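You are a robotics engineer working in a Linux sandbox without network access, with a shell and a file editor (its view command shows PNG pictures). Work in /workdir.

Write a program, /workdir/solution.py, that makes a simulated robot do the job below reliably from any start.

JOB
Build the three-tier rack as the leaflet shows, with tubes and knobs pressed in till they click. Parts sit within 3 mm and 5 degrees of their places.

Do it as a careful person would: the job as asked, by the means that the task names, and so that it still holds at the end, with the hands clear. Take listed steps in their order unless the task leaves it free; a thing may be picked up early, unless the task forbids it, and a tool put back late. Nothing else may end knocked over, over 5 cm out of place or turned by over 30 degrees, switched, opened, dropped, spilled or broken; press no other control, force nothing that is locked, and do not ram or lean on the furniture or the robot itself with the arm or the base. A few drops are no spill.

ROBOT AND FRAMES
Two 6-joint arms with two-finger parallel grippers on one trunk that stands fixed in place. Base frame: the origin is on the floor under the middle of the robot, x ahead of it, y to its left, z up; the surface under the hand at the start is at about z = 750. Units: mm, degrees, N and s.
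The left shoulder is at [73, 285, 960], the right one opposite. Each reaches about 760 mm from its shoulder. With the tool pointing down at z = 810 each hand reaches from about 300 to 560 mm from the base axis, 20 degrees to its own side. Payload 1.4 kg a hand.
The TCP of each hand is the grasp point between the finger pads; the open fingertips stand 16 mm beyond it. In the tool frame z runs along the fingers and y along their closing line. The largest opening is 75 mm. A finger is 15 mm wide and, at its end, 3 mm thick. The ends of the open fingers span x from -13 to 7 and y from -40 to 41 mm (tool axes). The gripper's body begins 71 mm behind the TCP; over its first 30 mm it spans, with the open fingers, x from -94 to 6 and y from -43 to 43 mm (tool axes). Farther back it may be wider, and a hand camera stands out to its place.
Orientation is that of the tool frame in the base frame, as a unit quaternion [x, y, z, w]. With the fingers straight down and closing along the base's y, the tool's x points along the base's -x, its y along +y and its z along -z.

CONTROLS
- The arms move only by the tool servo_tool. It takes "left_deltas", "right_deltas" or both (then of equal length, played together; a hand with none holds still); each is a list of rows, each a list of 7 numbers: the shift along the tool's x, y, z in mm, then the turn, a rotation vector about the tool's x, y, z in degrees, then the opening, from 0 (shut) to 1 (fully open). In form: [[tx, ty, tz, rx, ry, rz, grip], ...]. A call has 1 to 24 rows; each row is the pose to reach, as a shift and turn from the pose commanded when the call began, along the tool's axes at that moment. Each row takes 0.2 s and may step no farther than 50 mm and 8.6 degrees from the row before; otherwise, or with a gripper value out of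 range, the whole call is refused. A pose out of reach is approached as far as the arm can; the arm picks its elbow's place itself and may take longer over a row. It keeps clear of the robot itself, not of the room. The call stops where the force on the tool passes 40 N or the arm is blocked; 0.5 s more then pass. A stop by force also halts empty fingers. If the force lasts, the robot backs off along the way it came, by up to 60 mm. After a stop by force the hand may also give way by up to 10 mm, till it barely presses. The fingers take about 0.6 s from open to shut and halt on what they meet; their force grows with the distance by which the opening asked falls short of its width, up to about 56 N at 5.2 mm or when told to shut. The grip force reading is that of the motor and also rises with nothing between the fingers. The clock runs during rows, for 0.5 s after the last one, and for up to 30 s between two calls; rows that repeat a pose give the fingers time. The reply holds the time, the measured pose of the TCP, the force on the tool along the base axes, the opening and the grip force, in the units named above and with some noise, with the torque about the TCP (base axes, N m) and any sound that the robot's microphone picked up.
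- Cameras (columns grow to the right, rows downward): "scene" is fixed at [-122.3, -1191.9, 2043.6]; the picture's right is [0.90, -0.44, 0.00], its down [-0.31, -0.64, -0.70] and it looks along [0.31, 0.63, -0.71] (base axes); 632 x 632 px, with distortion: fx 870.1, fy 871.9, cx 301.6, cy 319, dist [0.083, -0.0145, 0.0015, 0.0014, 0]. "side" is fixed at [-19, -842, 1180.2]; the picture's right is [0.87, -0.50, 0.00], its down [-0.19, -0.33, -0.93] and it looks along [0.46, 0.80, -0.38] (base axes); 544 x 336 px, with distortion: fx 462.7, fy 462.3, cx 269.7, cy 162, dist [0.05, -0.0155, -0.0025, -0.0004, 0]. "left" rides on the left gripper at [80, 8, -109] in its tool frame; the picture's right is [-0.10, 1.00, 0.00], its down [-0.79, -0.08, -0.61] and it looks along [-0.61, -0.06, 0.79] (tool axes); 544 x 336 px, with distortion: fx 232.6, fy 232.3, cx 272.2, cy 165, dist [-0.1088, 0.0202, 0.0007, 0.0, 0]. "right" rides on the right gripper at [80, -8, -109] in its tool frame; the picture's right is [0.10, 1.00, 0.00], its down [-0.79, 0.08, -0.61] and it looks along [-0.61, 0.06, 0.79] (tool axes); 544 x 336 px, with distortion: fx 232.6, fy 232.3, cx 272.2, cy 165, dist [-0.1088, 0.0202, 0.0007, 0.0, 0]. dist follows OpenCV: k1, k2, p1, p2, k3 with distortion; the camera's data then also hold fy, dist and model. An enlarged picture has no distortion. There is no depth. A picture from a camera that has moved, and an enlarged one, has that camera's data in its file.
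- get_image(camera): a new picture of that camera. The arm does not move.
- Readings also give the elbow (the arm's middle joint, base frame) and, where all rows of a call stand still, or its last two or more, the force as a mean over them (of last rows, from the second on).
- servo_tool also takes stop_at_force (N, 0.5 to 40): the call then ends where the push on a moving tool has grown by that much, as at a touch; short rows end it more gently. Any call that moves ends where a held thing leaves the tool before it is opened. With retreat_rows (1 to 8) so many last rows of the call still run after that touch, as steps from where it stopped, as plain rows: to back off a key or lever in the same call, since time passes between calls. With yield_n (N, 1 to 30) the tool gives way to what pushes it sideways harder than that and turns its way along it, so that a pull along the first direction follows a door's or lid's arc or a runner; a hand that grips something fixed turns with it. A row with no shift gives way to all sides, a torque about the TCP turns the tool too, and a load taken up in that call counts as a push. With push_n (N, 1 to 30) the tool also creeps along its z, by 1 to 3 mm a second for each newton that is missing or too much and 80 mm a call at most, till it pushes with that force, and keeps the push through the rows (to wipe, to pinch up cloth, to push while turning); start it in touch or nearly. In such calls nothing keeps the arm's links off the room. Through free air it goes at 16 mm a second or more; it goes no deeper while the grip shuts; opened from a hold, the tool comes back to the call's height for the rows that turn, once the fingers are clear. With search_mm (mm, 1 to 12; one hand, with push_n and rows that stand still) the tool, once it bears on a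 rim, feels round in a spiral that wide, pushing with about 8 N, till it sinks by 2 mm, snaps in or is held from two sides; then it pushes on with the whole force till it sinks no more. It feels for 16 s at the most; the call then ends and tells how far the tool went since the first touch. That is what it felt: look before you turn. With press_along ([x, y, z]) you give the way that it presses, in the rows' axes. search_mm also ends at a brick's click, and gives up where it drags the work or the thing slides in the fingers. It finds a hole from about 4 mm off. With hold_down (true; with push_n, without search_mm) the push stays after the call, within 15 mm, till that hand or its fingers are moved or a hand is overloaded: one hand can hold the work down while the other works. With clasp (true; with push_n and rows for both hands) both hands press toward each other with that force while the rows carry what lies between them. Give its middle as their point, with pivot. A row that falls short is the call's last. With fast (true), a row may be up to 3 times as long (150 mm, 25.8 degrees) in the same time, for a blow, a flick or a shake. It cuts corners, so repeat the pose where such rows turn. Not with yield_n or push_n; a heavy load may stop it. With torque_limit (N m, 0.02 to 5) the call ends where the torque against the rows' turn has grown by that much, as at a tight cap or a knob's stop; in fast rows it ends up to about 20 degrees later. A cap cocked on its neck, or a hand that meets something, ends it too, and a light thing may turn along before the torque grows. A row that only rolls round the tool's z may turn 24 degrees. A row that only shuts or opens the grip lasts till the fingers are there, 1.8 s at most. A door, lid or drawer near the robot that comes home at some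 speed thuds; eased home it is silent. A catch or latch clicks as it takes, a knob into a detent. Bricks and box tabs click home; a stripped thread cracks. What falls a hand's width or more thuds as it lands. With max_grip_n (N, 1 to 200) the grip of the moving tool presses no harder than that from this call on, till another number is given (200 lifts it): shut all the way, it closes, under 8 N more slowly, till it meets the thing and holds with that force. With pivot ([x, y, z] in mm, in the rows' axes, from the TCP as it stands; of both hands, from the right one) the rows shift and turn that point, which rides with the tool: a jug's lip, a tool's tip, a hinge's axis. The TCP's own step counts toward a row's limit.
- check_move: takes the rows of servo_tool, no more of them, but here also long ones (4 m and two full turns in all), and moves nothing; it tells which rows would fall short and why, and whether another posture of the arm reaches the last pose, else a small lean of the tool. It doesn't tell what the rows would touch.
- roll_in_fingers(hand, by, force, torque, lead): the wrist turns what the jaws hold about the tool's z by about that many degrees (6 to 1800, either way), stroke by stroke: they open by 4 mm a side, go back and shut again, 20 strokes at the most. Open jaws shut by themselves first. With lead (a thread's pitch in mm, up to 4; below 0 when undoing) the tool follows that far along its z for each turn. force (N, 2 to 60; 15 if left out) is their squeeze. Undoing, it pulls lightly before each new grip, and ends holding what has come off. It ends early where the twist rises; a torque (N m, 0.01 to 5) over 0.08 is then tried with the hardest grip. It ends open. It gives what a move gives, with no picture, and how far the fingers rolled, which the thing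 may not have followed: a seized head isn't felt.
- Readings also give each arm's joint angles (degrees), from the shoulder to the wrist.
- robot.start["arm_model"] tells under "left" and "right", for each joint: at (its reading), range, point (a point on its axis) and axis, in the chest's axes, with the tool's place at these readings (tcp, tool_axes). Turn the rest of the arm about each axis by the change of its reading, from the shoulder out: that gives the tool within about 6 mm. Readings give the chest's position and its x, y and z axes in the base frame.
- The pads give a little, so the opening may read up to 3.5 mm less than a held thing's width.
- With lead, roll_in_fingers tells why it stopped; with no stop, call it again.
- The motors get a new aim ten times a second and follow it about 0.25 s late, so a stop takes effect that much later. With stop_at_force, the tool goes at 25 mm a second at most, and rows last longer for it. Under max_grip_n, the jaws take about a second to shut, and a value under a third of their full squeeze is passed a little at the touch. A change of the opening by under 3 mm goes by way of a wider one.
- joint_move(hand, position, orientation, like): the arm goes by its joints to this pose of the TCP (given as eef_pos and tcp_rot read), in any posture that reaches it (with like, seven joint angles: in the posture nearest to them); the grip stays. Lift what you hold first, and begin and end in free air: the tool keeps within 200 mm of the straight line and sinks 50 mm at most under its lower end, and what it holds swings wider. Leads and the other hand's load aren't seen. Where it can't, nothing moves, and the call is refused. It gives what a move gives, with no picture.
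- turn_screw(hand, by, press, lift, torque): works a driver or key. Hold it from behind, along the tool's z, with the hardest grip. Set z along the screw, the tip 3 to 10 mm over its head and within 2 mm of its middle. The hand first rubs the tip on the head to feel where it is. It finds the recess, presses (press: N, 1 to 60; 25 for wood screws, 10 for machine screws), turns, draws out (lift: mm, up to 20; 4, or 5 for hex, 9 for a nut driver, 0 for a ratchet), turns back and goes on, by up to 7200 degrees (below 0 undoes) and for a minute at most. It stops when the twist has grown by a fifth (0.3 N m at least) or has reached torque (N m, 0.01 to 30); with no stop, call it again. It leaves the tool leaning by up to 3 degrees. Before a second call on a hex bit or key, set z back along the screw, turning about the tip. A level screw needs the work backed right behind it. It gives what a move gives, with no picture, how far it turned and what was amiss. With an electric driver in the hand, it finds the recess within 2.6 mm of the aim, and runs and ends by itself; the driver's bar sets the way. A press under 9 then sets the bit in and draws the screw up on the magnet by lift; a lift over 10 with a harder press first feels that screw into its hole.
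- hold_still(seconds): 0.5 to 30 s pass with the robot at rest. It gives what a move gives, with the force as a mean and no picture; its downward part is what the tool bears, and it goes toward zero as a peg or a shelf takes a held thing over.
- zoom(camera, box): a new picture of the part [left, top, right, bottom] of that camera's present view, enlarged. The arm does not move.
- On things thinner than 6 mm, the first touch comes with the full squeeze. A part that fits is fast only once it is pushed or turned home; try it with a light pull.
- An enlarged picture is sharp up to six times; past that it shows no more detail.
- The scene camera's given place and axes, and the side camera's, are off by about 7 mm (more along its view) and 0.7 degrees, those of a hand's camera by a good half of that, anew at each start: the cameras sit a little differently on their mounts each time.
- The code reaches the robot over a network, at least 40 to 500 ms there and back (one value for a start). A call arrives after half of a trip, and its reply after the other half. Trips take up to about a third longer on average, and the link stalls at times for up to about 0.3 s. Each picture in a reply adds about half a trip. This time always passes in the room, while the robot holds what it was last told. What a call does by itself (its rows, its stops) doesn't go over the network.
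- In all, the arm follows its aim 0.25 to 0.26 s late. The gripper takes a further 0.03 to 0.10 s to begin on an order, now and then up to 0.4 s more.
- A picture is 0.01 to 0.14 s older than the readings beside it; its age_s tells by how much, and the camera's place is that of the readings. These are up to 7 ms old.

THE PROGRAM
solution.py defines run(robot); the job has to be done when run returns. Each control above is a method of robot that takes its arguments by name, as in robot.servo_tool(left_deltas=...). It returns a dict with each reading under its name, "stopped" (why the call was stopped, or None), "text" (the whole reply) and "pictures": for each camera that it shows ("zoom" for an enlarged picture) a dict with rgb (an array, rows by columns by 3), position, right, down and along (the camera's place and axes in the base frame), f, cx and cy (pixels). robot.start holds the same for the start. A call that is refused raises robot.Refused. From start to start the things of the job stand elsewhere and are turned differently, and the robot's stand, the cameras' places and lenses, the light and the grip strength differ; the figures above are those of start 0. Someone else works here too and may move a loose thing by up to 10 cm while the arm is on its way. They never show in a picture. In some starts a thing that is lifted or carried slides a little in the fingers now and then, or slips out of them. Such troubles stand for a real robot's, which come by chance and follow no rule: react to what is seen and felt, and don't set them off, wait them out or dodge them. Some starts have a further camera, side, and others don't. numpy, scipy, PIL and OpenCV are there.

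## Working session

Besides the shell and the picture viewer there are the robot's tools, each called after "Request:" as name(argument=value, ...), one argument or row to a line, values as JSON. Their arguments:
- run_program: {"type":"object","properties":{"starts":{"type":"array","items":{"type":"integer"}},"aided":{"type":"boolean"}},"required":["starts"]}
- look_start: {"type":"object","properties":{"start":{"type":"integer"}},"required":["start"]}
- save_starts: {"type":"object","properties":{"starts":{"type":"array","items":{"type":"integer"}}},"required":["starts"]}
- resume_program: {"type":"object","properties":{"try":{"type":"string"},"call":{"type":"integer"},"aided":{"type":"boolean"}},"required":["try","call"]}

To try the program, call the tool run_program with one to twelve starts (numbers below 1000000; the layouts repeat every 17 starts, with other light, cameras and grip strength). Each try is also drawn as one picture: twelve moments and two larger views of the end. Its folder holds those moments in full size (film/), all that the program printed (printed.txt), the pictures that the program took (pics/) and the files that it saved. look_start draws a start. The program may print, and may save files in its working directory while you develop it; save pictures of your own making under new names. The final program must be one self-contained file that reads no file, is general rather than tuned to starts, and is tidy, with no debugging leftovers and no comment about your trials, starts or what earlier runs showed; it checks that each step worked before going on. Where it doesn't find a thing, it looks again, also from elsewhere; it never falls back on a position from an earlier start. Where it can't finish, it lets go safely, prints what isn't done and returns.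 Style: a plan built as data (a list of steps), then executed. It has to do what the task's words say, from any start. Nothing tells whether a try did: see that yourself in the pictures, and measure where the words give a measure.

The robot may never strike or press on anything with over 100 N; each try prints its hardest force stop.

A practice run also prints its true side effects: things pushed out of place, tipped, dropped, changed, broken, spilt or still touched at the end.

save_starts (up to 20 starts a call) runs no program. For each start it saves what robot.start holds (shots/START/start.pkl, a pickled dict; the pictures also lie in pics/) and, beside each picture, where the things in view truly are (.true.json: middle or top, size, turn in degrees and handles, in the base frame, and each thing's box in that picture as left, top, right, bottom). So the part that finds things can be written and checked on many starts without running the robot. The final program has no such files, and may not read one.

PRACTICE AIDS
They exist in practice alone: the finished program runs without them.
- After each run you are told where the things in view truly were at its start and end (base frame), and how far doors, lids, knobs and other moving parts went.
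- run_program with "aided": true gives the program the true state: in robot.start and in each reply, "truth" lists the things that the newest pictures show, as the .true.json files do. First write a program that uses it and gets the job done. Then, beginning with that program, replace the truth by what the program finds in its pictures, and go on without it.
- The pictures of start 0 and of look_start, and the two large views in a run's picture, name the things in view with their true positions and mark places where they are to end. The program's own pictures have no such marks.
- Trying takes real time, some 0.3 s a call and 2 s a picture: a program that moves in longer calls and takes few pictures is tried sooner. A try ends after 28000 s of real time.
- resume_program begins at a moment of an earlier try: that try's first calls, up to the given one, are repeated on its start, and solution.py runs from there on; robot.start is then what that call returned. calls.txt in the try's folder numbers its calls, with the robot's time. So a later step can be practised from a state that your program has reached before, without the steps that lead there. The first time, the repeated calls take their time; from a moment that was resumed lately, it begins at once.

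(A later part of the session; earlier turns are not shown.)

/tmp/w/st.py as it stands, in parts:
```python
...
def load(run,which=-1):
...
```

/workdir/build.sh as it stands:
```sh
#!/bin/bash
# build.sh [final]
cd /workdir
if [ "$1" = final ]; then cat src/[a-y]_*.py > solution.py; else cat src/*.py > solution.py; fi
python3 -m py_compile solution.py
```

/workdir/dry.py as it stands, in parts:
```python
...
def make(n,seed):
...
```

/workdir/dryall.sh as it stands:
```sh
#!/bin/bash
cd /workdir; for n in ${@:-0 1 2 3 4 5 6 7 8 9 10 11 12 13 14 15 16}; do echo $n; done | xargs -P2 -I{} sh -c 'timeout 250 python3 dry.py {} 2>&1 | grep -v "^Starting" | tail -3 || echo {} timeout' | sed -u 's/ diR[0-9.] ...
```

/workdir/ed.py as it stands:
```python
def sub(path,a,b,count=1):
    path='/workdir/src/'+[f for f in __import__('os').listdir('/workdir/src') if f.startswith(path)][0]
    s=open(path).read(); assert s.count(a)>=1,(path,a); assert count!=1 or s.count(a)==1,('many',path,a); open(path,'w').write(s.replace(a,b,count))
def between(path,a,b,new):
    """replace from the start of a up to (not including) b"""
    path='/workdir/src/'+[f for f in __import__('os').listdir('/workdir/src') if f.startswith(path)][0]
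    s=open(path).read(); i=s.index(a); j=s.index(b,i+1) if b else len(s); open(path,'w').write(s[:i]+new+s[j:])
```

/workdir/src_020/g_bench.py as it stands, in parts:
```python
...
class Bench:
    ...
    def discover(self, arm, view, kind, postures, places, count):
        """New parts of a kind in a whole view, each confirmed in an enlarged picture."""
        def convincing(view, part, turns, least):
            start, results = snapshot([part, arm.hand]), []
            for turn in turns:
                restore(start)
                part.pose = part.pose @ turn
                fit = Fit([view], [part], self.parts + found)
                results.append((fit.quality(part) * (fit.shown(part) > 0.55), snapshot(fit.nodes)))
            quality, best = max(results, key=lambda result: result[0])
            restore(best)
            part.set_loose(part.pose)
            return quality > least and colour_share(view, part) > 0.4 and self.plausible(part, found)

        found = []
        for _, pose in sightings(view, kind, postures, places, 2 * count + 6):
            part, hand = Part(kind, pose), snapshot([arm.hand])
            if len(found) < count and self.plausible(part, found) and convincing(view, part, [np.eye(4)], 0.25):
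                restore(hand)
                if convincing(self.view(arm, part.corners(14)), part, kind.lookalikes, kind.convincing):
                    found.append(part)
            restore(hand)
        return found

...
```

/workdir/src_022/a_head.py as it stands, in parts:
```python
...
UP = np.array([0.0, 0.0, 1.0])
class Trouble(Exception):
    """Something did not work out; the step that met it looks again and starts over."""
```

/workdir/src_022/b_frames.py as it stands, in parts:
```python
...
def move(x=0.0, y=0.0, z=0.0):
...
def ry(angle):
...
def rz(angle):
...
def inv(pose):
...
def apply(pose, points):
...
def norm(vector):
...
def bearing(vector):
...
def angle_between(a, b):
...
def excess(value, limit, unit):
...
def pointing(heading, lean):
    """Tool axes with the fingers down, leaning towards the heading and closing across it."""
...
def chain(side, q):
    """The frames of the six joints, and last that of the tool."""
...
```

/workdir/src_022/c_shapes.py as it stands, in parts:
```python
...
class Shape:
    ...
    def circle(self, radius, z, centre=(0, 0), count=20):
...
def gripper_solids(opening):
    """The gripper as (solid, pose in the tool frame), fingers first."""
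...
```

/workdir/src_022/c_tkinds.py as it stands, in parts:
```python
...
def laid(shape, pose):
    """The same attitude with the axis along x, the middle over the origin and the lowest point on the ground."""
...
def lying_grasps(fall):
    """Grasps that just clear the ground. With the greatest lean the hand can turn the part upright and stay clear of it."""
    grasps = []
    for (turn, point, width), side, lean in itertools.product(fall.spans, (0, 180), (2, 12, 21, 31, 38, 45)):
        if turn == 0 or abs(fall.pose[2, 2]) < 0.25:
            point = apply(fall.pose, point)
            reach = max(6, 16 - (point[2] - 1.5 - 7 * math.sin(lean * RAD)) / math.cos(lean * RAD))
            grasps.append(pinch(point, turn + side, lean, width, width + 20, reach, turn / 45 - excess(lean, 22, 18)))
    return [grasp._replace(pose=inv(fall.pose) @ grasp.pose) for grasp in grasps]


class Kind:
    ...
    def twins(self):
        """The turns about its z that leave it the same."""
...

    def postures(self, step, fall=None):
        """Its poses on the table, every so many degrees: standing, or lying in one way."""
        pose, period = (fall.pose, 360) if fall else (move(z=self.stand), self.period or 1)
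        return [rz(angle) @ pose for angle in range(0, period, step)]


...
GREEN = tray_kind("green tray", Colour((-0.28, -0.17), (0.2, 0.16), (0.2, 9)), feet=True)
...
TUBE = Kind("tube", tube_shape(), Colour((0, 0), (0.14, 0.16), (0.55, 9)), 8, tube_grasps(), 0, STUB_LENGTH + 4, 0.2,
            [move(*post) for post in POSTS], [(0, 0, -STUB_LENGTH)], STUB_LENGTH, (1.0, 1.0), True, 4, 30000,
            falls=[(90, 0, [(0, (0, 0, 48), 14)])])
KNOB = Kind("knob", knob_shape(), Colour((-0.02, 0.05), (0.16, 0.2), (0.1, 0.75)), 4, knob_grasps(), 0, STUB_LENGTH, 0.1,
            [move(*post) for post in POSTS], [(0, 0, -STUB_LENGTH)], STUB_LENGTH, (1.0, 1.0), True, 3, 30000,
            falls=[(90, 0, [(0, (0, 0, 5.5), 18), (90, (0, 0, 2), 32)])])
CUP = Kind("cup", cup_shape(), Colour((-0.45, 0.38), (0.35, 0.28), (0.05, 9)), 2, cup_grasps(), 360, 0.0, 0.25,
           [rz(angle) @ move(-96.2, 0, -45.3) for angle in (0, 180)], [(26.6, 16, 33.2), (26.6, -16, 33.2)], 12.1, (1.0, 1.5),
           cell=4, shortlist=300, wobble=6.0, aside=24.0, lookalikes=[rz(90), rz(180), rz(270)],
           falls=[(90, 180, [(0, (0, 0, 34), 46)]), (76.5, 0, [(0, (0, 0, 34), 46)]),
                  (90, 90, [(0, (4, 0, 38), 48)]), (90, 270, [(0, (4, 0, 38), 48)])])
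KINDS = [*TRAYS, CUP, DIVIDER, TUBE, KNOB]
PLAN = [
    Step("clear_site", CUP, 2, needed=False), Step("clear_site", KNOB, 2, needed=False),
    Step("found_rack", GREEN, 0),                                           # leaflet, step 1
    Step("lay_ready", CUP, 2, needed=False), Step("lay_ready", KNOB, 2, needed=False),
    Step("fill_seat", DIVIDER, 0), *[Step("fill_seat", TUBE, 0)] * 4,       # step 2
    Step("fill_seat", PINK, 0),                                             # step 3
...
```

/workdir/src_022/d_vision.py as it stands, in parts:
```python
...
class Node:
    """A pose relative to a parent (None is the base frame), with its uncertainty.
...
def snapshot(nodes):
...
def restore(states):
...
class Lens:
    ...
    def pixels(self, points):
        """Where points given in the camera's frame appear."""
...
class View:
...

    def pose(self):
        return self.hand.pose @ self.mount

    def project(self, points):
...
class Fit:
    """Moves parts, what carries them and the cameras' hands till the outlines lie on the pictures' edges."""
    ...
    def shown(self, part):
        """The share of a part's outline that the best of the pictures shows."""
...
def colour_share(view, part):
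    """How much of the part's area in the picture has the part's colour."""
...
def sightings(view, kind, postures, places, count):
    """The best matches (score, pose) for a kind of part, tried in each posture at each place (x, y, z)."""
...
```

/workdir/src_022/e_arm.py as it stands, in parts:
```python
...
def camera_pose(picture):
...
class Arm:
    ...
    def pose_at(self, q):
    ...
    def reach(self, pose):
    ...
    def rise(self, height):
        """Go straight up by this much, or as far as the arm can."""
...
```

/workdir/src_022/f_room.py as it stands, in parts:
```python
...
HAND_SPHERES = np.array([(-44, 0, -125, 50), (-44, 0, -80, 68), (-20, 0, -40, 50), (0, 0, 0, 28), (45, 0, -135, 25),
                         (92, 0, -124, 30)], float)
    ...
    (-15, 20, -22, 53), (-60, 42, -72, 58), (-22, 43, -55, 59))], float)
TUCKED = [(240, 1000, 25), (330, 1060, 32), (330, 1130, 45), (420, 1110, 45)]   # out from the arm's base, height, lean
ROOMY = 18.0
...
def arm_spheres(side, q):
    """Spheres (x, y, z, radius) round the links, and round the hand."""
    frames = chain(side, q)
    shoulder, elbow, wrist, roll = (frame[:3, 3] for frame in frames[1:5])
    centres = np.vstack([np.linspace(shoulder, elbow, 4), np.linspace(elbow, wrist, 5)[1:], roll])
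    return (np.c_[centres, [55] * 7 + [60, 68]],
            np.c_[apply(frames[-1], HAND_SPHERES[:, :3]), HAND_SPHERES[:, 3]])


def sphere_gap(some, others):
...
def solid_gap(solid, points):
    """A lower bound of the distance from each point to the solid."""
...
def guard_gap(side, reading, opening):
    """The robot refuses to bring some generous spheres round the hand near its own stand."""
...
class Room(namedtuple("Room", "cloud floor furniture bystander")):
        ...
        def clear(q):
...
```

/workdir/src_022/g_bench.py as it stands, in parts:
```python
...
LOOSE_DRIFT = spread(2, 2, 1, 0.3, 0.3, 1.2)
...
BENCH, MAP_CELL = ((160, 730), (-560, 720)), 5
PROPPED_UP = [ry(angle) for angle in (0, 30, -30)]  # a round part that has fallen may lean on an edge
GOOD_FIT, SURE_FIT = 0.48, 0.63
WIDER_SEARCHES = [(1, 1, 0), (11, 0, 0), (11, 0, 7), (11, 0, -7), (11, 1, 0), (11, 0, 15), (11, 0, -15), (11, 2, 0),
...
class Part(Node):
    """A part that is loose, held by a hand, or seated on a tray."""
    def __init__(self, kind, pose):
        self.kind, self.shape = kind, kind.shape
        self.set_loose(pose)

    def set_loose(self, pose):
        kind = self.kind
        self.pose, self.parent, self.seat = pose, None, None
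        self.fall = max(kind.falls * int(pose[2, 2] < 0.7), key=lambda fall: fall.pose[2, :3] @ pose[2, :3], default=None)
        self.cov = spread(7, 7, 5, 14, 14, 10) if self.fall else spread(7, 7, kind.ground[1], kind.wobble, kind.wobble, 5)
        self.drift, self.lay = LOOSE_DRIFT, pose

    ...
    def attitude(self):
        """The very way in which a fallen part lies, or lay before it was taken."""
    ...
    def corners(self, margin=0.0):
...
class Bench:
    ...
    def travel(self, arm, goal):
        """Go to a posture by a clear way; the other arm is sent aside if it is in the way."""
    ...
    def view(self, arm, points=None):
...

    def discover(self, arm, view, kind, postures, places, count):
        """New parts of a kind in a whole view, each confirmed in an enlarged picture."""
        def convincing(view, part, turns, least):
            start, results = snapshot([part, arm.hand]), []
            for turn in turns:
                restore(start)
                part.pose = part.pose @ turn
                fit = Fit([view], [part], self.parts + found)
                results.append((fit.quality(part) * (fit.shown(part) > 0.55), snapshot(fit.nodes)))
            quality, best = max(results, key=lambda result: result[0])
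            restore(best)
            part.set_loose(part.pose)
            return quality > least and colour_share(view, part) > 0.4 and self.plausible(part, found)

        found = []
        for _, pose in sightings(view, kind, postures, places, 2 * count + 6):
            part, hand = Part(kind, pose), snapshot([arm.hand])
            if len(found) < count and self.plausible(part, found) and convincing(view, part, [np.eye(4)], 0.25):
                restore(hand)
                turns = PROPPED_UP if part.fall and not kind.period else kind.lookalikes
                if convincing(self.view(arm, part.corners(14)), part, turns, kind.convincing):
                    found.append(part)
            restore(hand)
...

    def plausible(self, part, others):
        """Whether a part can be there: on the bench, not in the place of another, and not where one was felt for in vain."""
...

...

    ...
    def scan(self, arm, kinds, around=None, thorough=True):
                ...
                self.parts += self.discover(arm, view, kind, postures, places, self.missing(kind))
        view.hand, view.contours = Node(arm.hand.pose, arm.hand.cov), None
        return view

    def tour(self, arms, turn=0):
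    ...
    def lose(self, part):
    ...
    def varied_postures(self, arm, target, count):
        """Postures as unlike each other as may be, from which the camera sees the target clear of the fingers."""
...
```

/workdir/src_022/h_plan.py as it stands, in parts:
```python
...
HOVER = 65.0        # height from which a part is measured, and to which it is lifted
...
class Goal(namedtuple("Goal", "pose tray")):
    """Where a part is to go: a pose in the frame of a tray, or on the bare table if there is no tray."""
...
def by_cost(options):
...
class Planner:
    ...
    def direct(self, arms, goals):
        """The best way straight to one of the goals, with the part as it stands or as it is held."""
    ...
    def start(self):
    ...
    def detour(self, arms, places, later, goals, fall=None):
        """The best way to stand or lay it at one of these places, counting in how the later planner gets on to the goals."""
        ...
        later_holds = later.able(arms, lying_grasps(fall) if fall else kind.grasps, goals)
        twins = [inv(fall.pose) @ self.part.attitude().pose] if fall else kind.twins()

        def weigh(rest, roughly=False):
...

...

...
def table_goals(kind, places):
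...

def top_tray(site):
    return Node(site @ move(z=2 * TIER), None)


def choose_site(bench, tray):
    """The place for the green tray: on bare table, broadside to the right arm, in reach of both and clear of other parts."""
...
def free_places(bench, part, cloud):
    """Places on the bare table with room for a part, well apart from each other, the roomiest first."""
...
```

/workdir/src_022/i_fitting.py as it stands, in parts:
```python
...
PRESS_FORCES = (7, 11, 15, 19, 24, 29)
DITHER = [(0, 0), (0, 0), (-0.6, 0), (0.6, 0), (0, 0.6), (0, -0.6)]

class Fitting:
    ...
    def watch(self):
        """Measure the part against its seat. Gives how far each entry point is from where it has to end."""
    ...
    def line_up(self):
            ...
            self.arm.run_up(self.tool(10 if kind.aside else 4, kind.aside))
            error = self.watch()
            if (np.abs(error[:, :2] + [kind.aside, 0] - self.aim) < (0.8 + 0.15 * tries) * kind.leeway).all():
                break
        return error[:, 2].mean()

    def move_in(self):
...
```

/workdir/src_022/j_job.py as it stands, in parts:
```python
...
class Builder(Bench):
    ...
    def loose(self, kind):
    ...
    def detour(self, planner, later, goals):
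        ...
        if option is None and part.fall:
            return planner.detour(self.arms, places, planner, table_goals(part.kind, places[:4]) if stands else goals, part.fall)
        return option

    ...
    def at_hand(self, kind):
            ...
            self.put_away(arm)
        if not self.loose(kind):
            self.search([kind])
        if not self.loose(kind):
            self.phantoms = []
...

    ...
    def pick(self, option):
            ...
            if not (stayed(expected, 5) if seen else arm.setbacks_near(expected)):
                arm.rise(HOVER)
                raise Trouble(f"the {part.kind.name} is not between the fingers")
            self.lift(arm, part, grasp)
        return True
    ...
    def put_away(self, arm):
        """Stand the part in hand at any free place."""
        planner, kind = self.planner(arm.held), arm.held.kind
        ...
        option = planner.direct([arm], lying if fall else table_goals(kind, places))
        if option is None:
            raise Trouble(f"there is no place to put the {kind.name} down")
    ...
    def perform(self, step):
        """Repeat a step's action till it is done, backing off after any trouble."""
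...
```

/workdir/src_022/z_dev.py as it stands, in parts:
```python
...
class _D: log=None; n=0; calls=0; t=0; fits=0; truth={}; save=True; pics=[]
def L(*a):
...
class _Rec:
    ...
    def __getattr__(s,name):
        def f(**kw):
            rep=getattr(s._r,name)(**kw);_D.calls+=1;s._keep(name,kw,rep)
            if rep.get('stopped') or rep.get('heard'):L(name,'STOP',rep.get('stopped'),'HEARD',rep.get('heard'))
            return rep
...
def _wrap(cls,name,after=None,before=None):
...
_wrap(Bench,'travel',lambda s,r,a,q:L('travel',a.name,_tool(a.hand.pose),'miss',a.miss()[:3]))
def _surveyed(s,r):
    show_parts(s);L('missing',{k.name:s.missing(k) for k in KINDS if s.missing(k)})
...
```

```bash
cd /tmp/w && cat > f2.py <<'E'
from st import *
def parts(room,arm,q,opening):
    tool=arm.pose_at(q);out={}
    for i,(solid,pose) in enumerate(gripper_solids(opening)):
        out[f's{i}']=solid_gap(solid,apply(inv(tool@pose),room.cloud)).min()
    links,hand=arm_spheres(arm.side,q)
    for i in range(5,9):out[f'l{i}']=sphere_gap(links[i:i+1],np.c_[room.cloud,np.zeros(len(room.cloud))])
    out['own']=sphere_gap(np.vstack([links[-2:], hand]), links[:3]) + 10
    out['guard']=guard_gap(arm.side,q-arm.bias,opening)
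    return {k:round(float(v)) for k,v in out.items()}
b=load('022_start25',777);arm=b.arms[1]
q=np.array([34.8,11,132.9,3,107.8,26.2])+arm.bias
room=b.room();print(parts(room,arm,q,36))
T=move(345,-140.2,791.4)@pointing(0,31)
for z in (65,50,35,22,0):print(z,parts(room,arm,arm.reach(move(z=z)@T),36),arm.reach(move(z=z)@T))
E
python3 f2.py; cd /workdir; grep -A12 "STEP 21" runs/018_start21/log.txt | cut -c1-150 | head -3;  grep -E "^\[(74[5-9]|75[0-5]) " runs/018_start21/log.txt | cut -c1-170
```

```text
{'s0': 18, 's1': 7, 's2': 35, 's3': 40, 's4': 5, 's5': 14, 's6': 48, 's7': 58, 'l5': 169, 'l6': 112, 'l7': 52, 'l8': 2, 'own': 118, 'guard': 53}
65 {'s0': 34, 's1': 17, 's2': 49, 's3': 73, 's4': 16, 's5': 23, 's6': 58, 's7': 75, 'l5': 187, 'l6': 129, 'l7': 67, 'l8': 12, 'own': 122, 'guard': 58} [  34.2    6.4  130.2   16.7  106.5   30.1]
50 {'s0': 32, 's1': 15, 's2': 35, 's3': 60, 's4': 16, 's5': 23, 's6': 61, 's7': 74, 'l5': 179, 'l6': 121, 'l7': 60, 'l8': 12, 'own': 120, 'guard': 47} [  34.2    8.5  131.9   12.9  106.5   30.1]
35 {'s0': 21, 's1': 19, 's2': 21, 's3': 47, 's4': 14, 's5': 25, 's6': 54, 's7': 73, 'l5': 170, 'l6': 114, 'l7': 54, 'l8': 12, 'own': 117, 'guard': 38} [  34.2   10.8  133.4    9.   106.5   30.1]
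22 {'s0': 12, 's1': 15, 's2': 12, 's3': 36, 's4': 14, 's5': 27, 's6': 51, 's7': 70, 'l5': 163, 'l6': 107, 'l7': 51, 'l8': 12, 'own': 116, 'guard': 32} [  34.2   13.   134.6    5.7  106.5   30.1]
0 {'s0': 9, 's1': 14, 's2': 9, 's3': 17, 's4': 14, 's5': 21, 's6': 52, 's7': 70, 'l5': 149, 'l6': 97, 'l7': 49, 'l8': 17, 'own': 112, 'guard': 27} [  34.2   17.1  136.1    0.1  106.5   30.2]
[679 994s] ======== STEP 21 fill_seat knob 2
[679 994s] PICK knob at [ 512.9 -414.1  772.2] right cost 6.6 pick [ 509.4 -412.8  790.3] hd -20 lean 27 place [ 372.5  -86.8 1042.3] hd 35 lean 26 se
[680 1000s] travel right [ 509.6 -414.3  857.1] hd -21 lean 27 miss [-0.2  1.5 -1.8]
[745 1090s] picked False open 19.3 inhand 
[747 1092s] servo_tool STOP stopped in row 4 (right hand): the force on the tool passed its limit at 40 N (the readings are from after the stop); the commanded pose is no
[750 1097s] servo_tool STOP stopped in row 9 (right hand): the arm was blocked; the commanded pose is now the measured one HEARD None
[753 1101s] servo_tool STOP stopped in row 4 (right hand): the force on the tool passed its limit at 40 N (the readings are from after the stop); the commanded pose is no
```

View /workdir/runs/022_start25/film/09_867s.png

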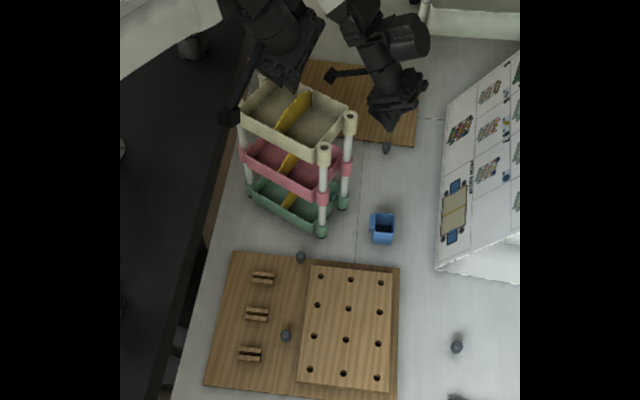

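```bash
cd /tmp/w && cat > f3.py <<'E'
from st import *
import pickle
ims=[]
for n,cam,side,name in ((0,'side',-1,'right'),(0,'scene',-1,'right')):
    st=pickle.load(open(f'/workdir/shots/{n}/start.pkl','rb'));pic=st['pictures'][cam];lens=Lens(pic);C=inv(camera_pose(pic))
    q=np.delete(np.array(st[name+'_joint angles']),2);f=chain(side,q)
    im=cv2.resize((255*(pic['rgb'][:,:,::-1]/255)**.55).astype(np.uint8),None,fx=4,fy=4,interpolation=cv2.INTER_CUBIC)
    P=lambda p:(lens.pixels(apply(C,p))*4+1.5).astype(int)
    for x in (0,-30,-60,-90):
        ring=P(apply(f[3],[(x,30*np.cos(a),74+30*np.sin(a)) for a in np.linspace(0,6.28,20)]));cv2.polylines(im,[ring.reshape(-1,1,2)],True,(0,0,255),1)
    cv2.circle(im,tuple(P(f[3][:3,3][None])[0]),4,(0,255,0),-1)
    u,v=P(f[4][:3,3][None])[0];u=max(u,300);v=max(v,300);ims.append(im[v-300:v+300,u-300:u+300])
cv2.imwrite('a.png',np.hstack(ims))
E
python3 f3.py
```

```text
(no output)
```

View /tmp/w/a.png

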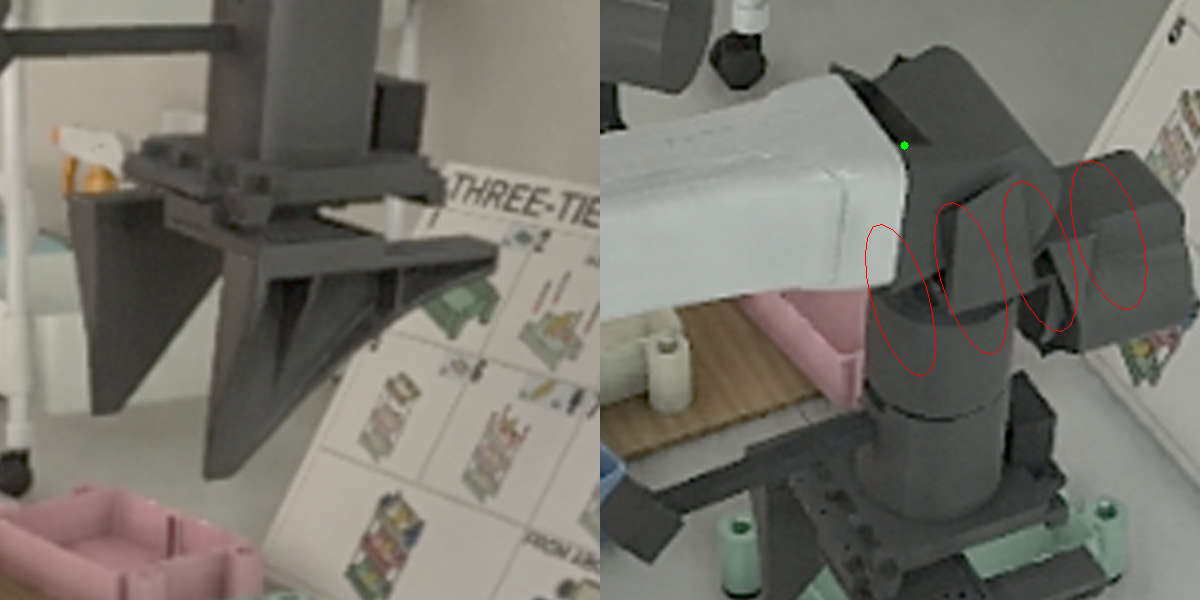

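```bash
cd /workdir && python3 - <<'E'
from ed import *
# wrist motor
sub('f_','''    centres = np.vstack([np.linspace(shoulder, elbow, 4), np.linspace(elbow, wrist, 5)[1:], roll])
    return (np.c_[centres, [55] * 7 + [60, 68]],
            np.c_[apply(frames[-1], HAND_SPHERES[:, :3]), HAND_SPHERES[:, 3]])
''','''    centres = np.vstack([np.linspace(shoulder, elbow, 4), np.linspace(elbow, wrist, 5)[1:], roll, apply(frames[3], WRIST_MOTOR)])
    return np.c_[centres, [55] * 7 + [60, 58, 50]], np.c_[apply(frames[-1], HAND_SPHERES[:, :3]), HAND_SPHERES[:, 3]]
''')
sub('f_','TUCKED = [','WRIST_MOTOR = (-66, 0, 74)\nTUCKED = [')
sub('f_','np.vstack([links[-2:], hand]), links[:3])','np.vstack([links[-3:], hand]), links[:3])')
# entering
sub('i_','DITHER = [(0, 0), (0, 0), (-0.6, 0), (0.6, 0), (0, 0.6), (0, -0.6)]','DITHER = [(0, 0), (0, 0), (-0.6, 0), (1.2, 0), (-0.6, 0.6), (0, -1.2)]')
sub('i_','''            error = self.watch()
            if error[:, 2].max() < kind.depth - 2.5 and np.abs(error[:, :2]).max() < 3.5:
                return
            self.aim -= 0.6 * error[:, :2].mean(0)
''','''            with contextlib.suppress(Trouble):  # a tray that tips under the part isn't recognised
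                error = self.watch()
                if error[:, 2].max() < kind.depth - 2.5 and np.abs(error[:, :2]).max() < 3.5:
                    return
                self.aim -= 0.6 * error[:, :2].mean(0)
''')
# falls
sub('c_t','''        if turn == 0 or abs(fall.pose[2, 2]) < 0.25:
''','''        lengthwise = abs(rz(turn)[:3, 1] @ fall.pose[:3, 2])
        if not 0.25 < lengthwise < 0.97:
''')
sub('c_t','turn / 45 - excess(lean, 22, 18)','2 * lengthwise - excess(lean, 22, 18)')
sub('c_t','''falls=[(90, 0, [(0, (0, 0, 5.5), 18), (90, (0, 0, 2), 32)])])''','''falls=[(90, 0, [(0, (0, 0, 5.5), 18), (90, (0, 0, 2), 32)]),
                   (180, 0, [(turn, (0, 0, 6), 18) for turn in range(0, 180, 30)])])''')
sub('c_t','''(90, 270, [(0, (4, 0, 38), 48)])])''','''(90, 270, [(0, (4, 0, 38), 48)]),
                  (180, 0, [(0, (0, 0, 14), 46), (90, (0, 0, 14), 40)])])''')
sub('h_','''        twins = [inv(fall.pose) @ self.part.attitude().pose] if fall else kind.twins()
''','''        twins = kind.twins()
''')
sub('h_','''def top_tray(site):''','''def goals_as_held(part, places):
    """Poses on the table in which the part is left as the fingers happen to hold it."""
    pose = pointing(0, 20) @ part.pose
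    height = max(28, -apply(pose, part.shape.corners)[:, 2].min())
    return [Goal(move(*place) @ move(z=height) @ rz(angle) @ pose, None) for place in places for angle in range(0, 360, 30)]


def top_tray(site):''')
sub('j_','''            return planner.detour(self.arms, places, planner, table_goals(part.kind, places[:4]) if stands else goals, part.fall)
''','''            goals = table_goals(part.kind, places[:4]) if stands else goals
            return by_cost(planner.detour(self.arms, places, planner, goals, fall) for fall in part.kind.falls[:2] if fall.pose[2, 2] > -0.5)
''')
between('j_','        """Stand the part in hand at any free place."""','        if option is None:','''        """Stand the part in hand at any free place, or else lay it there."""
        part, kind, planner = arm.held, arm.held.kind, self.planner(arm.held)
        places = free_places(self, part, planner.room.cloud)
        option = planner.direct([arm], table_goals(kind, places)) or planner.direct([arm], goals_as_held(part, places))
''')
sub('j_','''        if not self.loose(kind):
            self.phantoms = []
''','''        for part in self.loose(kind):
            if part.doubtful:
                self.examine(part)
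        if not self.loose(kind):
            self.phantoms = []
''')
sub('j_','''                arm.rise(HOVER)
                raise Trouble(f"the {part.kind.name} is not between the fingers")
''','''                part.doubtful = bool(part.fall)
                arm.rise(HOVER)
                raise Trouble(f"the {part.kind.name} is not between the fingers")
''')
sub('g_','''        self.kind, self.shape = kind, kind.shape
        self.set_loose(pose)
''','''        self.kind, self.shape = kind, kind.shape
        self.set_loose(pose)
        self.doubtful = bool(self.fall)     # it has yet to be examined
''')
between('g_','    def discover(','    def plausible(','''    def fit_afresh(self, views, part, poses, others=()):
        """Fit a loose part starting from each of these poses, and keep the best outcome. Gives its quality."""
        hands, results = snapshot(view.hand for view in views), []
        for pose in poses:
            part.set_loose(pose)
            fit = Fit(views, [part], [*self.parts, *others])
            results.append((fit.quality(part) * (fit.shown(part) > 0.55), part.pose))
            restore(hands)
        quality, pose = max(results, key=lambda result: result[0])
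        part.set_loose(pose)
        return quality

    def discover(self, arm, view, kind, postures, places, count):
        """New parts of a kind in a whole view, each confirmed in an enlarged picture."""
        def convincing(view, part, turns, least):
            quality = self.fit_afresh([view], part, [part.pose @ turn for turn in turns], found)
            return quality > least and colour_share(view, part) > 0.4 and self.plausible(part, found)

        found = []
        for _, pose in sightings(view, kind, postures, places, 2 * count + 6):
            part = Part(kind, pose)
            if len(found) < count and self.plausible(part, found) and convincing(view, part, [np.eye(4)], 0.25):
                turns = PROPPED_UP if part.fall and not kind.period else kind.lookalikes
                if convincing(self.view(arm, part.corners(14)), part, turns, kind.convincing):
                    found.append(part)
        return found

    def examine(self, part):
        """Settle from several sides how a fallen part lies; seen end-on it looks much the same either way round."""
        kind, middle, views = part.kind, part.middle(), []
        part.doubtful = False
        for arm in self.arms:
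            for q in self.varied_postures(arm, middle, 2):
                self.travel(arm, q)
                views.append(self.view(arm, part.corners(18)).kept())
        attitudes = [pose @ turn for fall in [None, *kind.falls] for pose in kind.postures(30, fall)
                     for turn in (PROPPED_UP if fall and not kind.period else [np.eye(4)])]
        poses = [move(*middle - apply(pose, part.shape.middle)) @ pose for pose in attitudes]
        if views and self.fit_afresh(views, part, poses) < GOOD_FIT:
            self.lose(part)
            self.phantoms.append(part)
        part.cov = LOOSE_DRIFT

''')
sub('g_','''        view.hand, view.contours = Node(arm.hand.pose, arm.hand.cov), None
        return view
''','''        return view.kept()
''')
sub('d_','''    def pose(self):
        return self.hand.pose @ self.mount
''','''    def kept(self):
        """Make it stay as it is when the hand moves on."""
        self.hand, self.contours = Node(self.hand.pose, self.hand.cov), None
        return self

    def pose(self):
        return self.hand.pose @ self.mount
''')
sub('z_',"            if rep.get('stopped') or rep.get('heard'):","            for k in rep:\n                if 'leant' in k:L('LEANT',k);print(k)\n            if rep.get('stopped') or rep.get('heard'):")
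sub('z_',"def _surveyed(","_wrap(Bench,'examine',lambda s,r,p:L('EXAMINED',p.kind.name,p.middle(),f'axis {bearing(p.pose[:3,2]):.0f} tilt {angle_between(p.pose[:3,2],UP):.0f}',p in s.parts))\ndef _surveyed(")
E
./build.sh; grep -n "hand.pose\b" src/e_arm.py | head -3
```

```text
38:        self.nominal_mount = self.mount = inv(self.hand.pose) @ camera_pose(picture)
59:        self.hand.pose = self.pose_at(self.q)
75:        self.correction = self.hand.pose @ inv(forward(self.side, self.q))
```

```bash
cd /workdir && python3 - <<'E'
from ed import *
sub('j_','''            return by_cost(planner.detour(self.arms, places, planner, goals, fall) for fall in part.kind.falls[:2] if fall.pose[2, 2] > -0.5)
''','''            sides = [fall for fall in part.kind.falls if fall.pose[2, 2] > -0.5]
            return by_cost(planner.detour(self.arms, places, planner, goals, fall) for fall in sides)
''')
sub('c_t','''        pose, period = (fall.pose, 360) if fall else (move(z=self.stand), self.period or 1)
        return [rz(angle) @ pose for angle in range(0, period, step)]
''','''        pose = fall.pose if fall else move(z=self.stand)
        return [rz(angle) @ pose for angle in range(0, 360 if abs(pose[2, 2]) < 0.9 else self.period or 1, step)]
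''')
E
./build.sh; cat > dry2.py <<'E'
"""dry2.py: fallen parts in the kinematic dry run"""
from dry import *
def case(n,kind,pose,upto):
    LOG.clear();t=time.time();b=make(n,0);S._D.n=-1;res='ok'
    b.site=choose_site(b,b.loose(GREEN)[0])
    for step in PLAN[:upto]:
        if step.needed:b.perform(step)
    keep=pickle.dumps(0)
    for p in b.loose(kind)[1:]:b.parts.remove(p)
    p=b.loose(kind)[0];p.set_loose(pose);LOG.clear()
    try:b.perform(PLAN[upto])
    except (Trouble,SystemExit) as e:res='FAIL '+str(e)
    print(n,kind.name,res,f'{time.time()-t:.0f}s');[print('  ',l[:170]) for l in LOG if l.startswith(('PICK','TROUBLE'))]
S.rack=None
w=sys.argv[1]
if w=='a':
    case(6,KNOB,move(604,-90,750)@rz(-164)@laid(KNOB.shape,ry(125)),18)
    case(6,KNOB,move(350,-350,750)@KNOB.falls[1].pose,18)
if w=='b':
    case(0,CUP,move(480,-60,750)@rz(40)@CUP.falls[4].pose,22)
    case(0,TUBE,move(480,-60,750)@rz(40)@TUBE.falls[0].pose,6)
E
timeout 500 python3 dry2.py a > /tmp/w/a.txt 2>&1 & timeout 500 python3 dry2.py b > /tmp/w/b.txt 2>&1; wait; cat /tmp/w/a.txt /tmp/w/b.txt | cut -c1-175
```

```text
6 knob ok 32s
   PICK knob at [604.  -90.  763.9] right cost 37.3 pick [597.8 -91.8 768.8] hd 16 lean 31 place [ 243.8 -117.9  766.7] hd -60 lean 4 TABLE
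   PICK knob at [ 245. -120.  755.] left cost 10.1 pick [ 242.5 -115.6  764.6] hd -60 lean 12 place [ 450.6  567.5  768.6] hd 30 lean 12 TABLE
   PICK knob at [ 455.  570.  755.] left cost 9.2 pick [ 444.8  564.1  763.8] hd 30 lean 45 place [ 354.4  202.6  778.3] hd 60 lean 45 TABLE
   PICK knob at [ 350.   195.   762.5] left cost 4.0 pick [ 346.1  196.4  780.4] hd -20 lean 31 place [  430.     33.1  1038.4] hd -30 lean 31 seat
Starting over: there is no way to take a knob to its place
6 knob FAIL SEARCH TROUBLE Trouble('there is no way to take a knob to its place') fill_seat|choose a step 14 16s
   TROUBLE Trouble('there is no way to take a knob to its place') fill_seat|choose
Starting over: there is no way to take a cup to its place
0 cup FAIL SEARCH TROUBLE Trouble('there is no way to take a cup to its place') fill_seat|choose b step 18 20s
   TROUBLE Trouble('there is no way to take a cup to its place') fill_seat|choose
0 tube ok 6s
   PICK tube at [480. -60. 757.] right cost 9.4 pick [486.5 -54.5 768.6] hd 40 lean 12 place [ 300.7 -202.6  768.6] hd 120 lean 12 TABLE
   PICK tube at [ 305. -210.  753.] left cost 6.0 pick [ 294.1 -191.2  763.8] hd -60 lean 45 place [424.2 -24.4 850.8] hd -150 lean 45 seat
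```

```bash
cd /workdir && python3 - <<'E'
from ed import *
sub('c_t','''(90, 270, [(0, (4, 0, 38), 48)]),
                  (180, 0, [(0, (0, 0, 14), 46), (90, (0, 0, 14), 40)])])''','''(90, 270, [(0, (4, 0, 38), 48)])])''')
sub('c_t','''falls=[(90, 0, [(0, (0, 0, 5.5), 18), (90, (0, 0, 2), 32)]),
''','''falls=[(90, 0, [(0, (0, 0, 5.5), 18), (90, (0, 0, 2), 32)]), (125, 0, [(0, (0, 0, 5.5), 18), (90, (0, 0, 2), 32)]),
''')
sub('j_','fall.pose[2, 2] > -0.5]','fall.pose[2, 2] > -0.7]')
sub('g_','''PROPPED_UP = [ry(angle) for angle in (0, 30, -30)]  # a round part that has fallen may lean on an edge
''','')
sub('g_','''                turns = PROPPED_UP if part.fall and not kind.period else kind.lookalikes
                if convincing(self.view(arm, part.corners(14)), part, turns, kind.convincing):
''','''                if convincing(self.view(arm, part.corners(14)), part, kind.lookalikes, kind.convincing):
''')
sub('g_','''        attitudes = [pose @ turn for fall in [None, *kind.falls] for pose in kind.postures(30, fall)
                     for turn in (PROPPED_UP if fall and not kind.period else [np.eye(4)])]
        poses = [move(*middle - apply(pose, part.shape.middle)) @ pose for pose in attitudes]
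''','''        poses = [move(*middle - apply(pose, part.shape.middle)) @ pose
                 for fall in [None, *kind.falls] for pose in kind.postures(30, fall)]
''')
E
./build.sh; sed -i 's/KNOB.falls\[1\].pose/KNOB.falls[2].pose/; s/CUP.falls\[4\]/CUP.falls[2]/' dry2.py
timeout 500 python3 dry2.py a > /tmp/w/a.txt 2>&1 & timeout 500 python3 dry2.py b > /tmp/w/b.txt 2>&1; wait; cat /tmp/w/a.txt /tmp/w/b.txt | cut -c1-175
```

```text
6 knob FAIL the knob did not get to its place 68s
   PICK knob at [604.  -90.  763.9] right cost 35.8 pick [597.8 -91.8 768.8] hd 16 lean 31 place [ 613.5 -240.   768.8] hd -0 lean 31 TABLE
   PICK knob at [ 620.  -240.   759.9] right cost 36.5 pick [ 613.5 -240.   764.8] hd -0 lean 31 place [ 613.5 -240.   768.8] hd -0 lean 31 TABLE
   PICK knob at [ 620.  -240.   759.9] right cost 36.5 pick [ 613.5 -240.   764.8] hd -0 lean 31 place [ 613.5 -240.   768.8] hd -0 lean 31 TABLE
   PICK knob at [ 620.  -240.   759.9] right cost 36.5 pick [ 613.5 -240.   764.8] hd -0 lean 31 place [ 613.5 -240.   768.8] hd -0 lean 31 TABLE
   PICK knob at [ 620.  -240.   759.9] right cost 36.5 pick [ 613.5 -240.   764.8] hd -0 lean 31 place [ 613.5 -240.   768.8] hd -0 lean 31 TABLE
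   PICK knob at [ 620.  -240.   759.9] right cost 36.5 pick [ 613.5 -240.   764.8] hd -0 lean 31 place [ 613.5 -240.   768.8] hd -0 lean 31 TABLE
   PICK knob at [ 620.  -240.   759.9] right cost 36.5 pick [ 613.5 -240.   764.8] hd -0 lean 31 place [ 613.5 -240.   768.8] hd -0 lean 31 TABLE
   PICK knob at [ 620.  -240.   759.9] right cost 36.5 pick [ 613.5 -240.   764.8] hd -0 lean 31 place [ 613.5 -240.   768.8] hd -0 lean 31 TABLE
   PICK knob at [ 620.  -240.   759.9] right cost 36.5 pick [ 613.5 -240.   764.8] hd -0 lean 31 place [ 613.5 -240.   768.8] hd -0 lean 31 TABLE
   PICK knob at [ 620.  -240.   759.9] right cost 36.5 pick [ 613.5 -240.   764.8] hd -0 lean 31 place [ 613.5 -240.   768.8] hd -0 lean 31 TABLE
   PICK knob at [ 620.  -240.   759.9] right cost 36.5 pick [ 613.5 -240.   764.8] hd -0 lean 31 place [ 613.5 -240.   768.8] hd -0 lean 31 TABLE
   PICK knob at [ 620.  -240.   759.9] right cost 36.5 pick [ 613.5 -240.   764.8] hd -0 lean 31 place [ 613.5 -240.   768.8] hd -0 lean 31 TABLE
   PICK knob at [ 620.  -240.   759.9] right cost 36.5 pick [ 613.5 -240.   764.8] hd -0 lean 31 place [ 613.5 -240.   768.8] hd -0 lean 31 TABLE
   PICK knob at [ 620.  -240.   759.9] right cost 36.5 pick [ 613.5 -240.   764.8] hd -0 lean 31 place [ 613.5 -240.   768.8] hd -0 lean 31 TABLE
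   PICK knob at [ 620.  -240.   759.9] right cost 36.5 pick [ 613.5 -240.   764.8] hd -0 lean 31 place [ 613.5 -240.   768.8] hd -0 lean 31 TABLE
   PICK knob at [ 620.  -240.   759.9] right cost 36.5 pick [ 613.5 -240.   764.8] hd -0 lean 31 place [ 613.5 -240.   768.8] hd -0 lean 31 TABLE
6 knob ok 45s
   PICK knob at [ 350.  -350.   765.5] right cost 36.2 pick [ 347.3 -350.   768.9] hd 0 lean 21 place [ 276.3 -345.   768. ] hd 0 lean 34 TABLE
   PICK knob at [ 275.  -345.   759.9] right cost 38.2 pick [ 271.9 -345.   763.9] hd -0 lean 2 place [ 242.3 -181.5  767.9] hd 30 lean 2 TABLE
   PICK knob at [ 245.  -180.   759.9] left cost 16.5 pick [ 242.3 -181.5  763.9] hd 30 lean 2 place [ 290.   539.8  764. ] hd 90 lean 33 TABLE
   PICK knob at [ 290.  540.  755.] left cost 9.8 pick [ 290.   527.7  763.8] hd 90 lean 45 place [ 354.4  202.6  778.8] hd 60 lean 45 TABLE
   PICK knob at [ 350.   195.   762.5] left cost 4.0 pick [ 346.1  196.4  780.4] hd -20 lean 31 place [  430.     33.1  1038.4] hd -30 lean 31 seat
Starting over: there is no way to take a cup to its place
0 cup FAIL SEARCH TROUBLE Trouble('there is no way to take a cup to its place') fill_seat|choose b step 18 19s
   TROUBLE Trouble('there is no way to take a cup to its place') fill_seat|choose
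0 tube ok 6s
   PICK tube at [480. -60. 757.] right cost 9.4 pick [486.5 -54.5 768.6] hd 40 lean 12 place [ 300.7 -202.6  768.6] hd 120 lean 12 TABLE
   PICK tube at [ 305. -210.  753.] left cost 6.0 pick [ 294.1 -191.2  763.8] hd -60 lean 45 place [424.2 -24.4 850.8] hd -150 lean 45 seat
```

```bash
cd /workdir && python3 - <<'E'
from ed import *
sub('j_','''            sides = [fall for fall in part.kind.falls if fall.pose[2, 2] > -0.7]
            return by_cost(planner.detour(self.arms, places, planner, goals, fall) for fall in sides)
''','''            return planner.detour(self.arms, places, planner, goals, part.kind.eased(part.fall))
''')
sub('c_t','''    def postures(self''','''    def eased(self, fall):
        """How to lay a part that lies in this way: the same, or a stage nearer to level if it is head down."""
        return next((nearer for nearer, way in zip(self.falls, self.falls[1:]) if way is fall and way.pose[2, 2] < -0.3), fall)

    def postures(self''')
E
./build.sh; timeout 500 python3 dry2.py a 2>&1 | cut -c1-175 > /tmp/w/a.txt & ./dryall.sh 1 2 12 8 | cut -c1-250; wait; cat /tmp/w/a.txt
```

```text
1 ok step 24 71s sim 833s site [ 320.   80.] -30 noview [] cuR7.3* knL2.4* grL1.0* cuL4.2* diR0.7 tuL0.1 tuR0.4 tuR0.1 tuR1.8 piL0.8 crL1.2 diR5.6* knL4.1 knR3.9 knR3.5 knR2.7 cuL5.4 cuR4.4 set()
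2 ok step 24 81s sim 813s site [ 320.   80.] -30 noview [] knL2.2* grL0.7* cuL5.6* cuL9.9* piL3.1 crL1.4 diR1.2 knL4.1 knR4.8 knR2.8 knR4.6 cuL5.2 cuR8.5 set()
8 ok step 24 48s sim 794s site [ 330.   10.] -30 noview [] cuL6.5* grL0.9* cuL12.1* piL1.8 crL2.0 diR5.5* knR3.3 knR2.8 knR2.6 knR3.9 cuL6.0 cuR7.0 set()
12 ok step 24 58s sim 833s site [ 320.   80.] -30 noview [] knL2.3* grL0.8* diR0.7 tuL0.1 tuR0.4 tuR0.1 tuR1.8 piL1.5 crL1.2 diR5.6* knL2.6 knL2.4 knL4.2 knR4.8 cuL6.2 cuL38.6* cuL14.1* cuR4.7 set()
6 knob ok 39s
   PICK knob at [604.  -90.  763.9] right cost 37.3 pick [597.8 -91.8 768.8] hd 16 lean 31 place [ 243.8 -117.9  766.7] hd -60 lean 4 TABLE
   PICK knob at [ 245. -120.  755.] left cost 10.1 pick [ 242.5 -115.6  764.6] hd -60 lean 12 place [ 450.6  567.5  768.6] hd 30 lean 12 TABLE
   PICK knob at [ 455.  570.  755.] left cost 9.2 pick [ 444.8  564.1  763.8] hd 30 lean 45 place [ 354.4  202.6  778.3] hd 60 lean 45 TABLE
   PICK knob at [ 350.   195.   762.5] left cost 4.0 pick [ 346.1  196.4  780.4] hd -20 lean 31 place [  430.     33.1  1038.4] hd -30 lean 31 seat
6 knob FAIL the knob did not get to its place 78s
   PICK knob at [ 350.  -350.   765.5] right cost 36.2 pick [ 347.3 -350.   768.9] hd 0 lean 21 place [ 276.3 -345.   768. ] hd 0 lean 34 TABLE
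   PICK knob at [ 275.  -345.   759.9] right cost 38.2 pick [ 271.9 -345.   763.9] hd -0 lean 2 place [ 242.3 -181.5  767.9] hd 30 lean 2 TABLE
   PICK knob at [ 245.  -180.   759.9] right cost 38.2 pick [ 242.3 -181.5  763.9] hd 30 lean 2 place [ 242.3 -181.5  767.9] hd 30 lean 2 TABLE
   PICK knob at [ 245.  -180.   759.9] right cost 38.2 pick [ 242.3 -181.5  763.9] hd 30 lean 2 place [ 242.3 -181.5  767.9] hd 30 lean 2 TABLE
   PICK knob at [ 245.  -180.   759.9] right cost 38.2 pick [ 242.3 -181.5  763.9] hd 30 lean 2 place [ 242.3 -181.5  767.9] hd 30 lean 2 TABLE
   PICK knob at [ 245.  -180.   759.9] right cost 38.2 pick [ 242.3 -181.5  763.9] hd 30 lean 2 place [ 242.3 -181.5  767.9] hd 30 lean 2 TABLE
   PICK knob at [ 245.  -180.   759.9] right cost 38.2 pick [ 242.3 -181.5  763.9] hd 30 lean 2 place [ 242.3 -181.5  767.9] hd 30 lean 2 TABLE
   PICK knob at [ 245.  -180.   759.9] right cost 38.2 pick [ 242.3 -181.5  763.9] hd 30 lean 2 place [ 242.3 -181.5  767.9] hd 30 lean 2 TABLE
   PICK knob at [ 245.  -180.   759.9] right cost 38.2 pick [ 242.3 -181.5  763.9] hd 30 lean 2 place [ 242.3 -181.5  767.9] hd 30 lean 2 TABLE
   PICK knob at [ 245.  -180.   759.9] right cost 38.2 pick [ 242.3 -181.5  763.9] hd 30 lean 2 place [ 242.3 -181.5  767.9] hd 30 lean 2 TABLE
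   PICK knob at [ 245.  -180.   759.9] right cost 38.2 pick [ 242.3 -181.5  763.9] hd 30 lean 2 place [ 242.3 -181.5  767.9] hd 30 lean 2 TABLE
   PICK knob at [ 245.  -180.   759.9] right cost 38.2 pick [ 242.3 -181.5  763.9] hd 30 lean 2 place [ 242.3 -181.5  767.9] hd 30 lean 2 TABLE
   PICK knob at [ 245.  -180.   759.9] right cost 38.2 pick [ 242.3 -181.5  763.9] hd 30 lean 2 place [ 242.3 -181.5  767.9] hd 30 lean 2 TABLE
   PICK knob at [ 245.  -180.   759.9] right cost 38.2 pick [ 242.3 -181.5  763.9] hd 30 lean 2 place [ 242.3 -181.5  767.9] hd 30 lean 2 TABLE
   PICK knob at [ 245.  -180.   759.9] right cost 38.2 pick [ 242.3 -181.5  763.9] hd 30 lean 2 place [ 242.3 -181.5  767.9] hd 30 lean 2 TABLE
   PICK knob at [ 245.  -180.   759.9] right cost 38.2 pick [ 242.3 -181.5  763.9] hd 30 lean 2 place [ 242.3 -181.5  767.9] hd 30 lean 2 TABLE
```

```bash
cd /workdir && python3 - <<'E'
from ed import *
sub('g_','''        self.fall = max(kind.falls * int(pose[2, 2] < 0.7), key=lambda fall: fall.pose[2, :3] @ pose[2, :3], default=None)
''','''        self.fall = kind.fall_of(pose)
''')
sub('c_t','''    def eased(self''','''    def fall_of(self, pose):
        """The way in which a part in this pose lies, or None if it stands."""
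        telling = 1 if self.period else UP
        nearest = min(self.falls, key=lambda fall: norm((fall.pose - pose)[2, :3] * telling), default=None)
        return nearest if pose[2, 2] < 0.7 else None

    def eased(self''')
E
./build.sh; timeout 500 python3 dry2.py a 2>&1 | cut -c1-175 | tail -7
```

```text
   PICK knob at [ 455.  570.  755.] left cost 9.2 pick [ 444.8  564.1  763.8] hd 30 lean 45 place [ 354.4  202.6  778.3] hd 60 lean 45 TABLE
   PICK knob at [ 350.   195.   762.5] left cost 4.0 pick [ 346.1  196.4  780.4] hd -20 lean 31 place [  430.     33.1  1038.4] hd -30 lean 31 seat
6 knob ok 28s
   PICK knob at [ 350.  -350.   765.5] right cost 36.2 pick [ 347.3 -350.   768.9] hd 0 lean 21 place [ 276.3 -345.   768. ] hd 0 lean 34 TABLE
   PICK knob at [ 275.  -345.   759.9] right cost 40.0 pick [ 272.3 -345.   764.2] hd -0 lean 2 place [ 335.1 -360.2  764. ] hd -60 lean 33 TABLE
   PICK knob at [ 335. -360.  755.] right cost 10.8 pick [ 329.1 -349.8  763.8] hd -60 lean 45 place [ 336.5 -368.6  778.3] hd -80 lean 45 TABLE
   PICK knob at [ 335.  -360.   762.5] right cost 6.8 pick [ 332.6 -355.8  779.9] hd -60 lean 37 place [  430.5    27.3  1037.9] hd 50 lean 37 seat
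```

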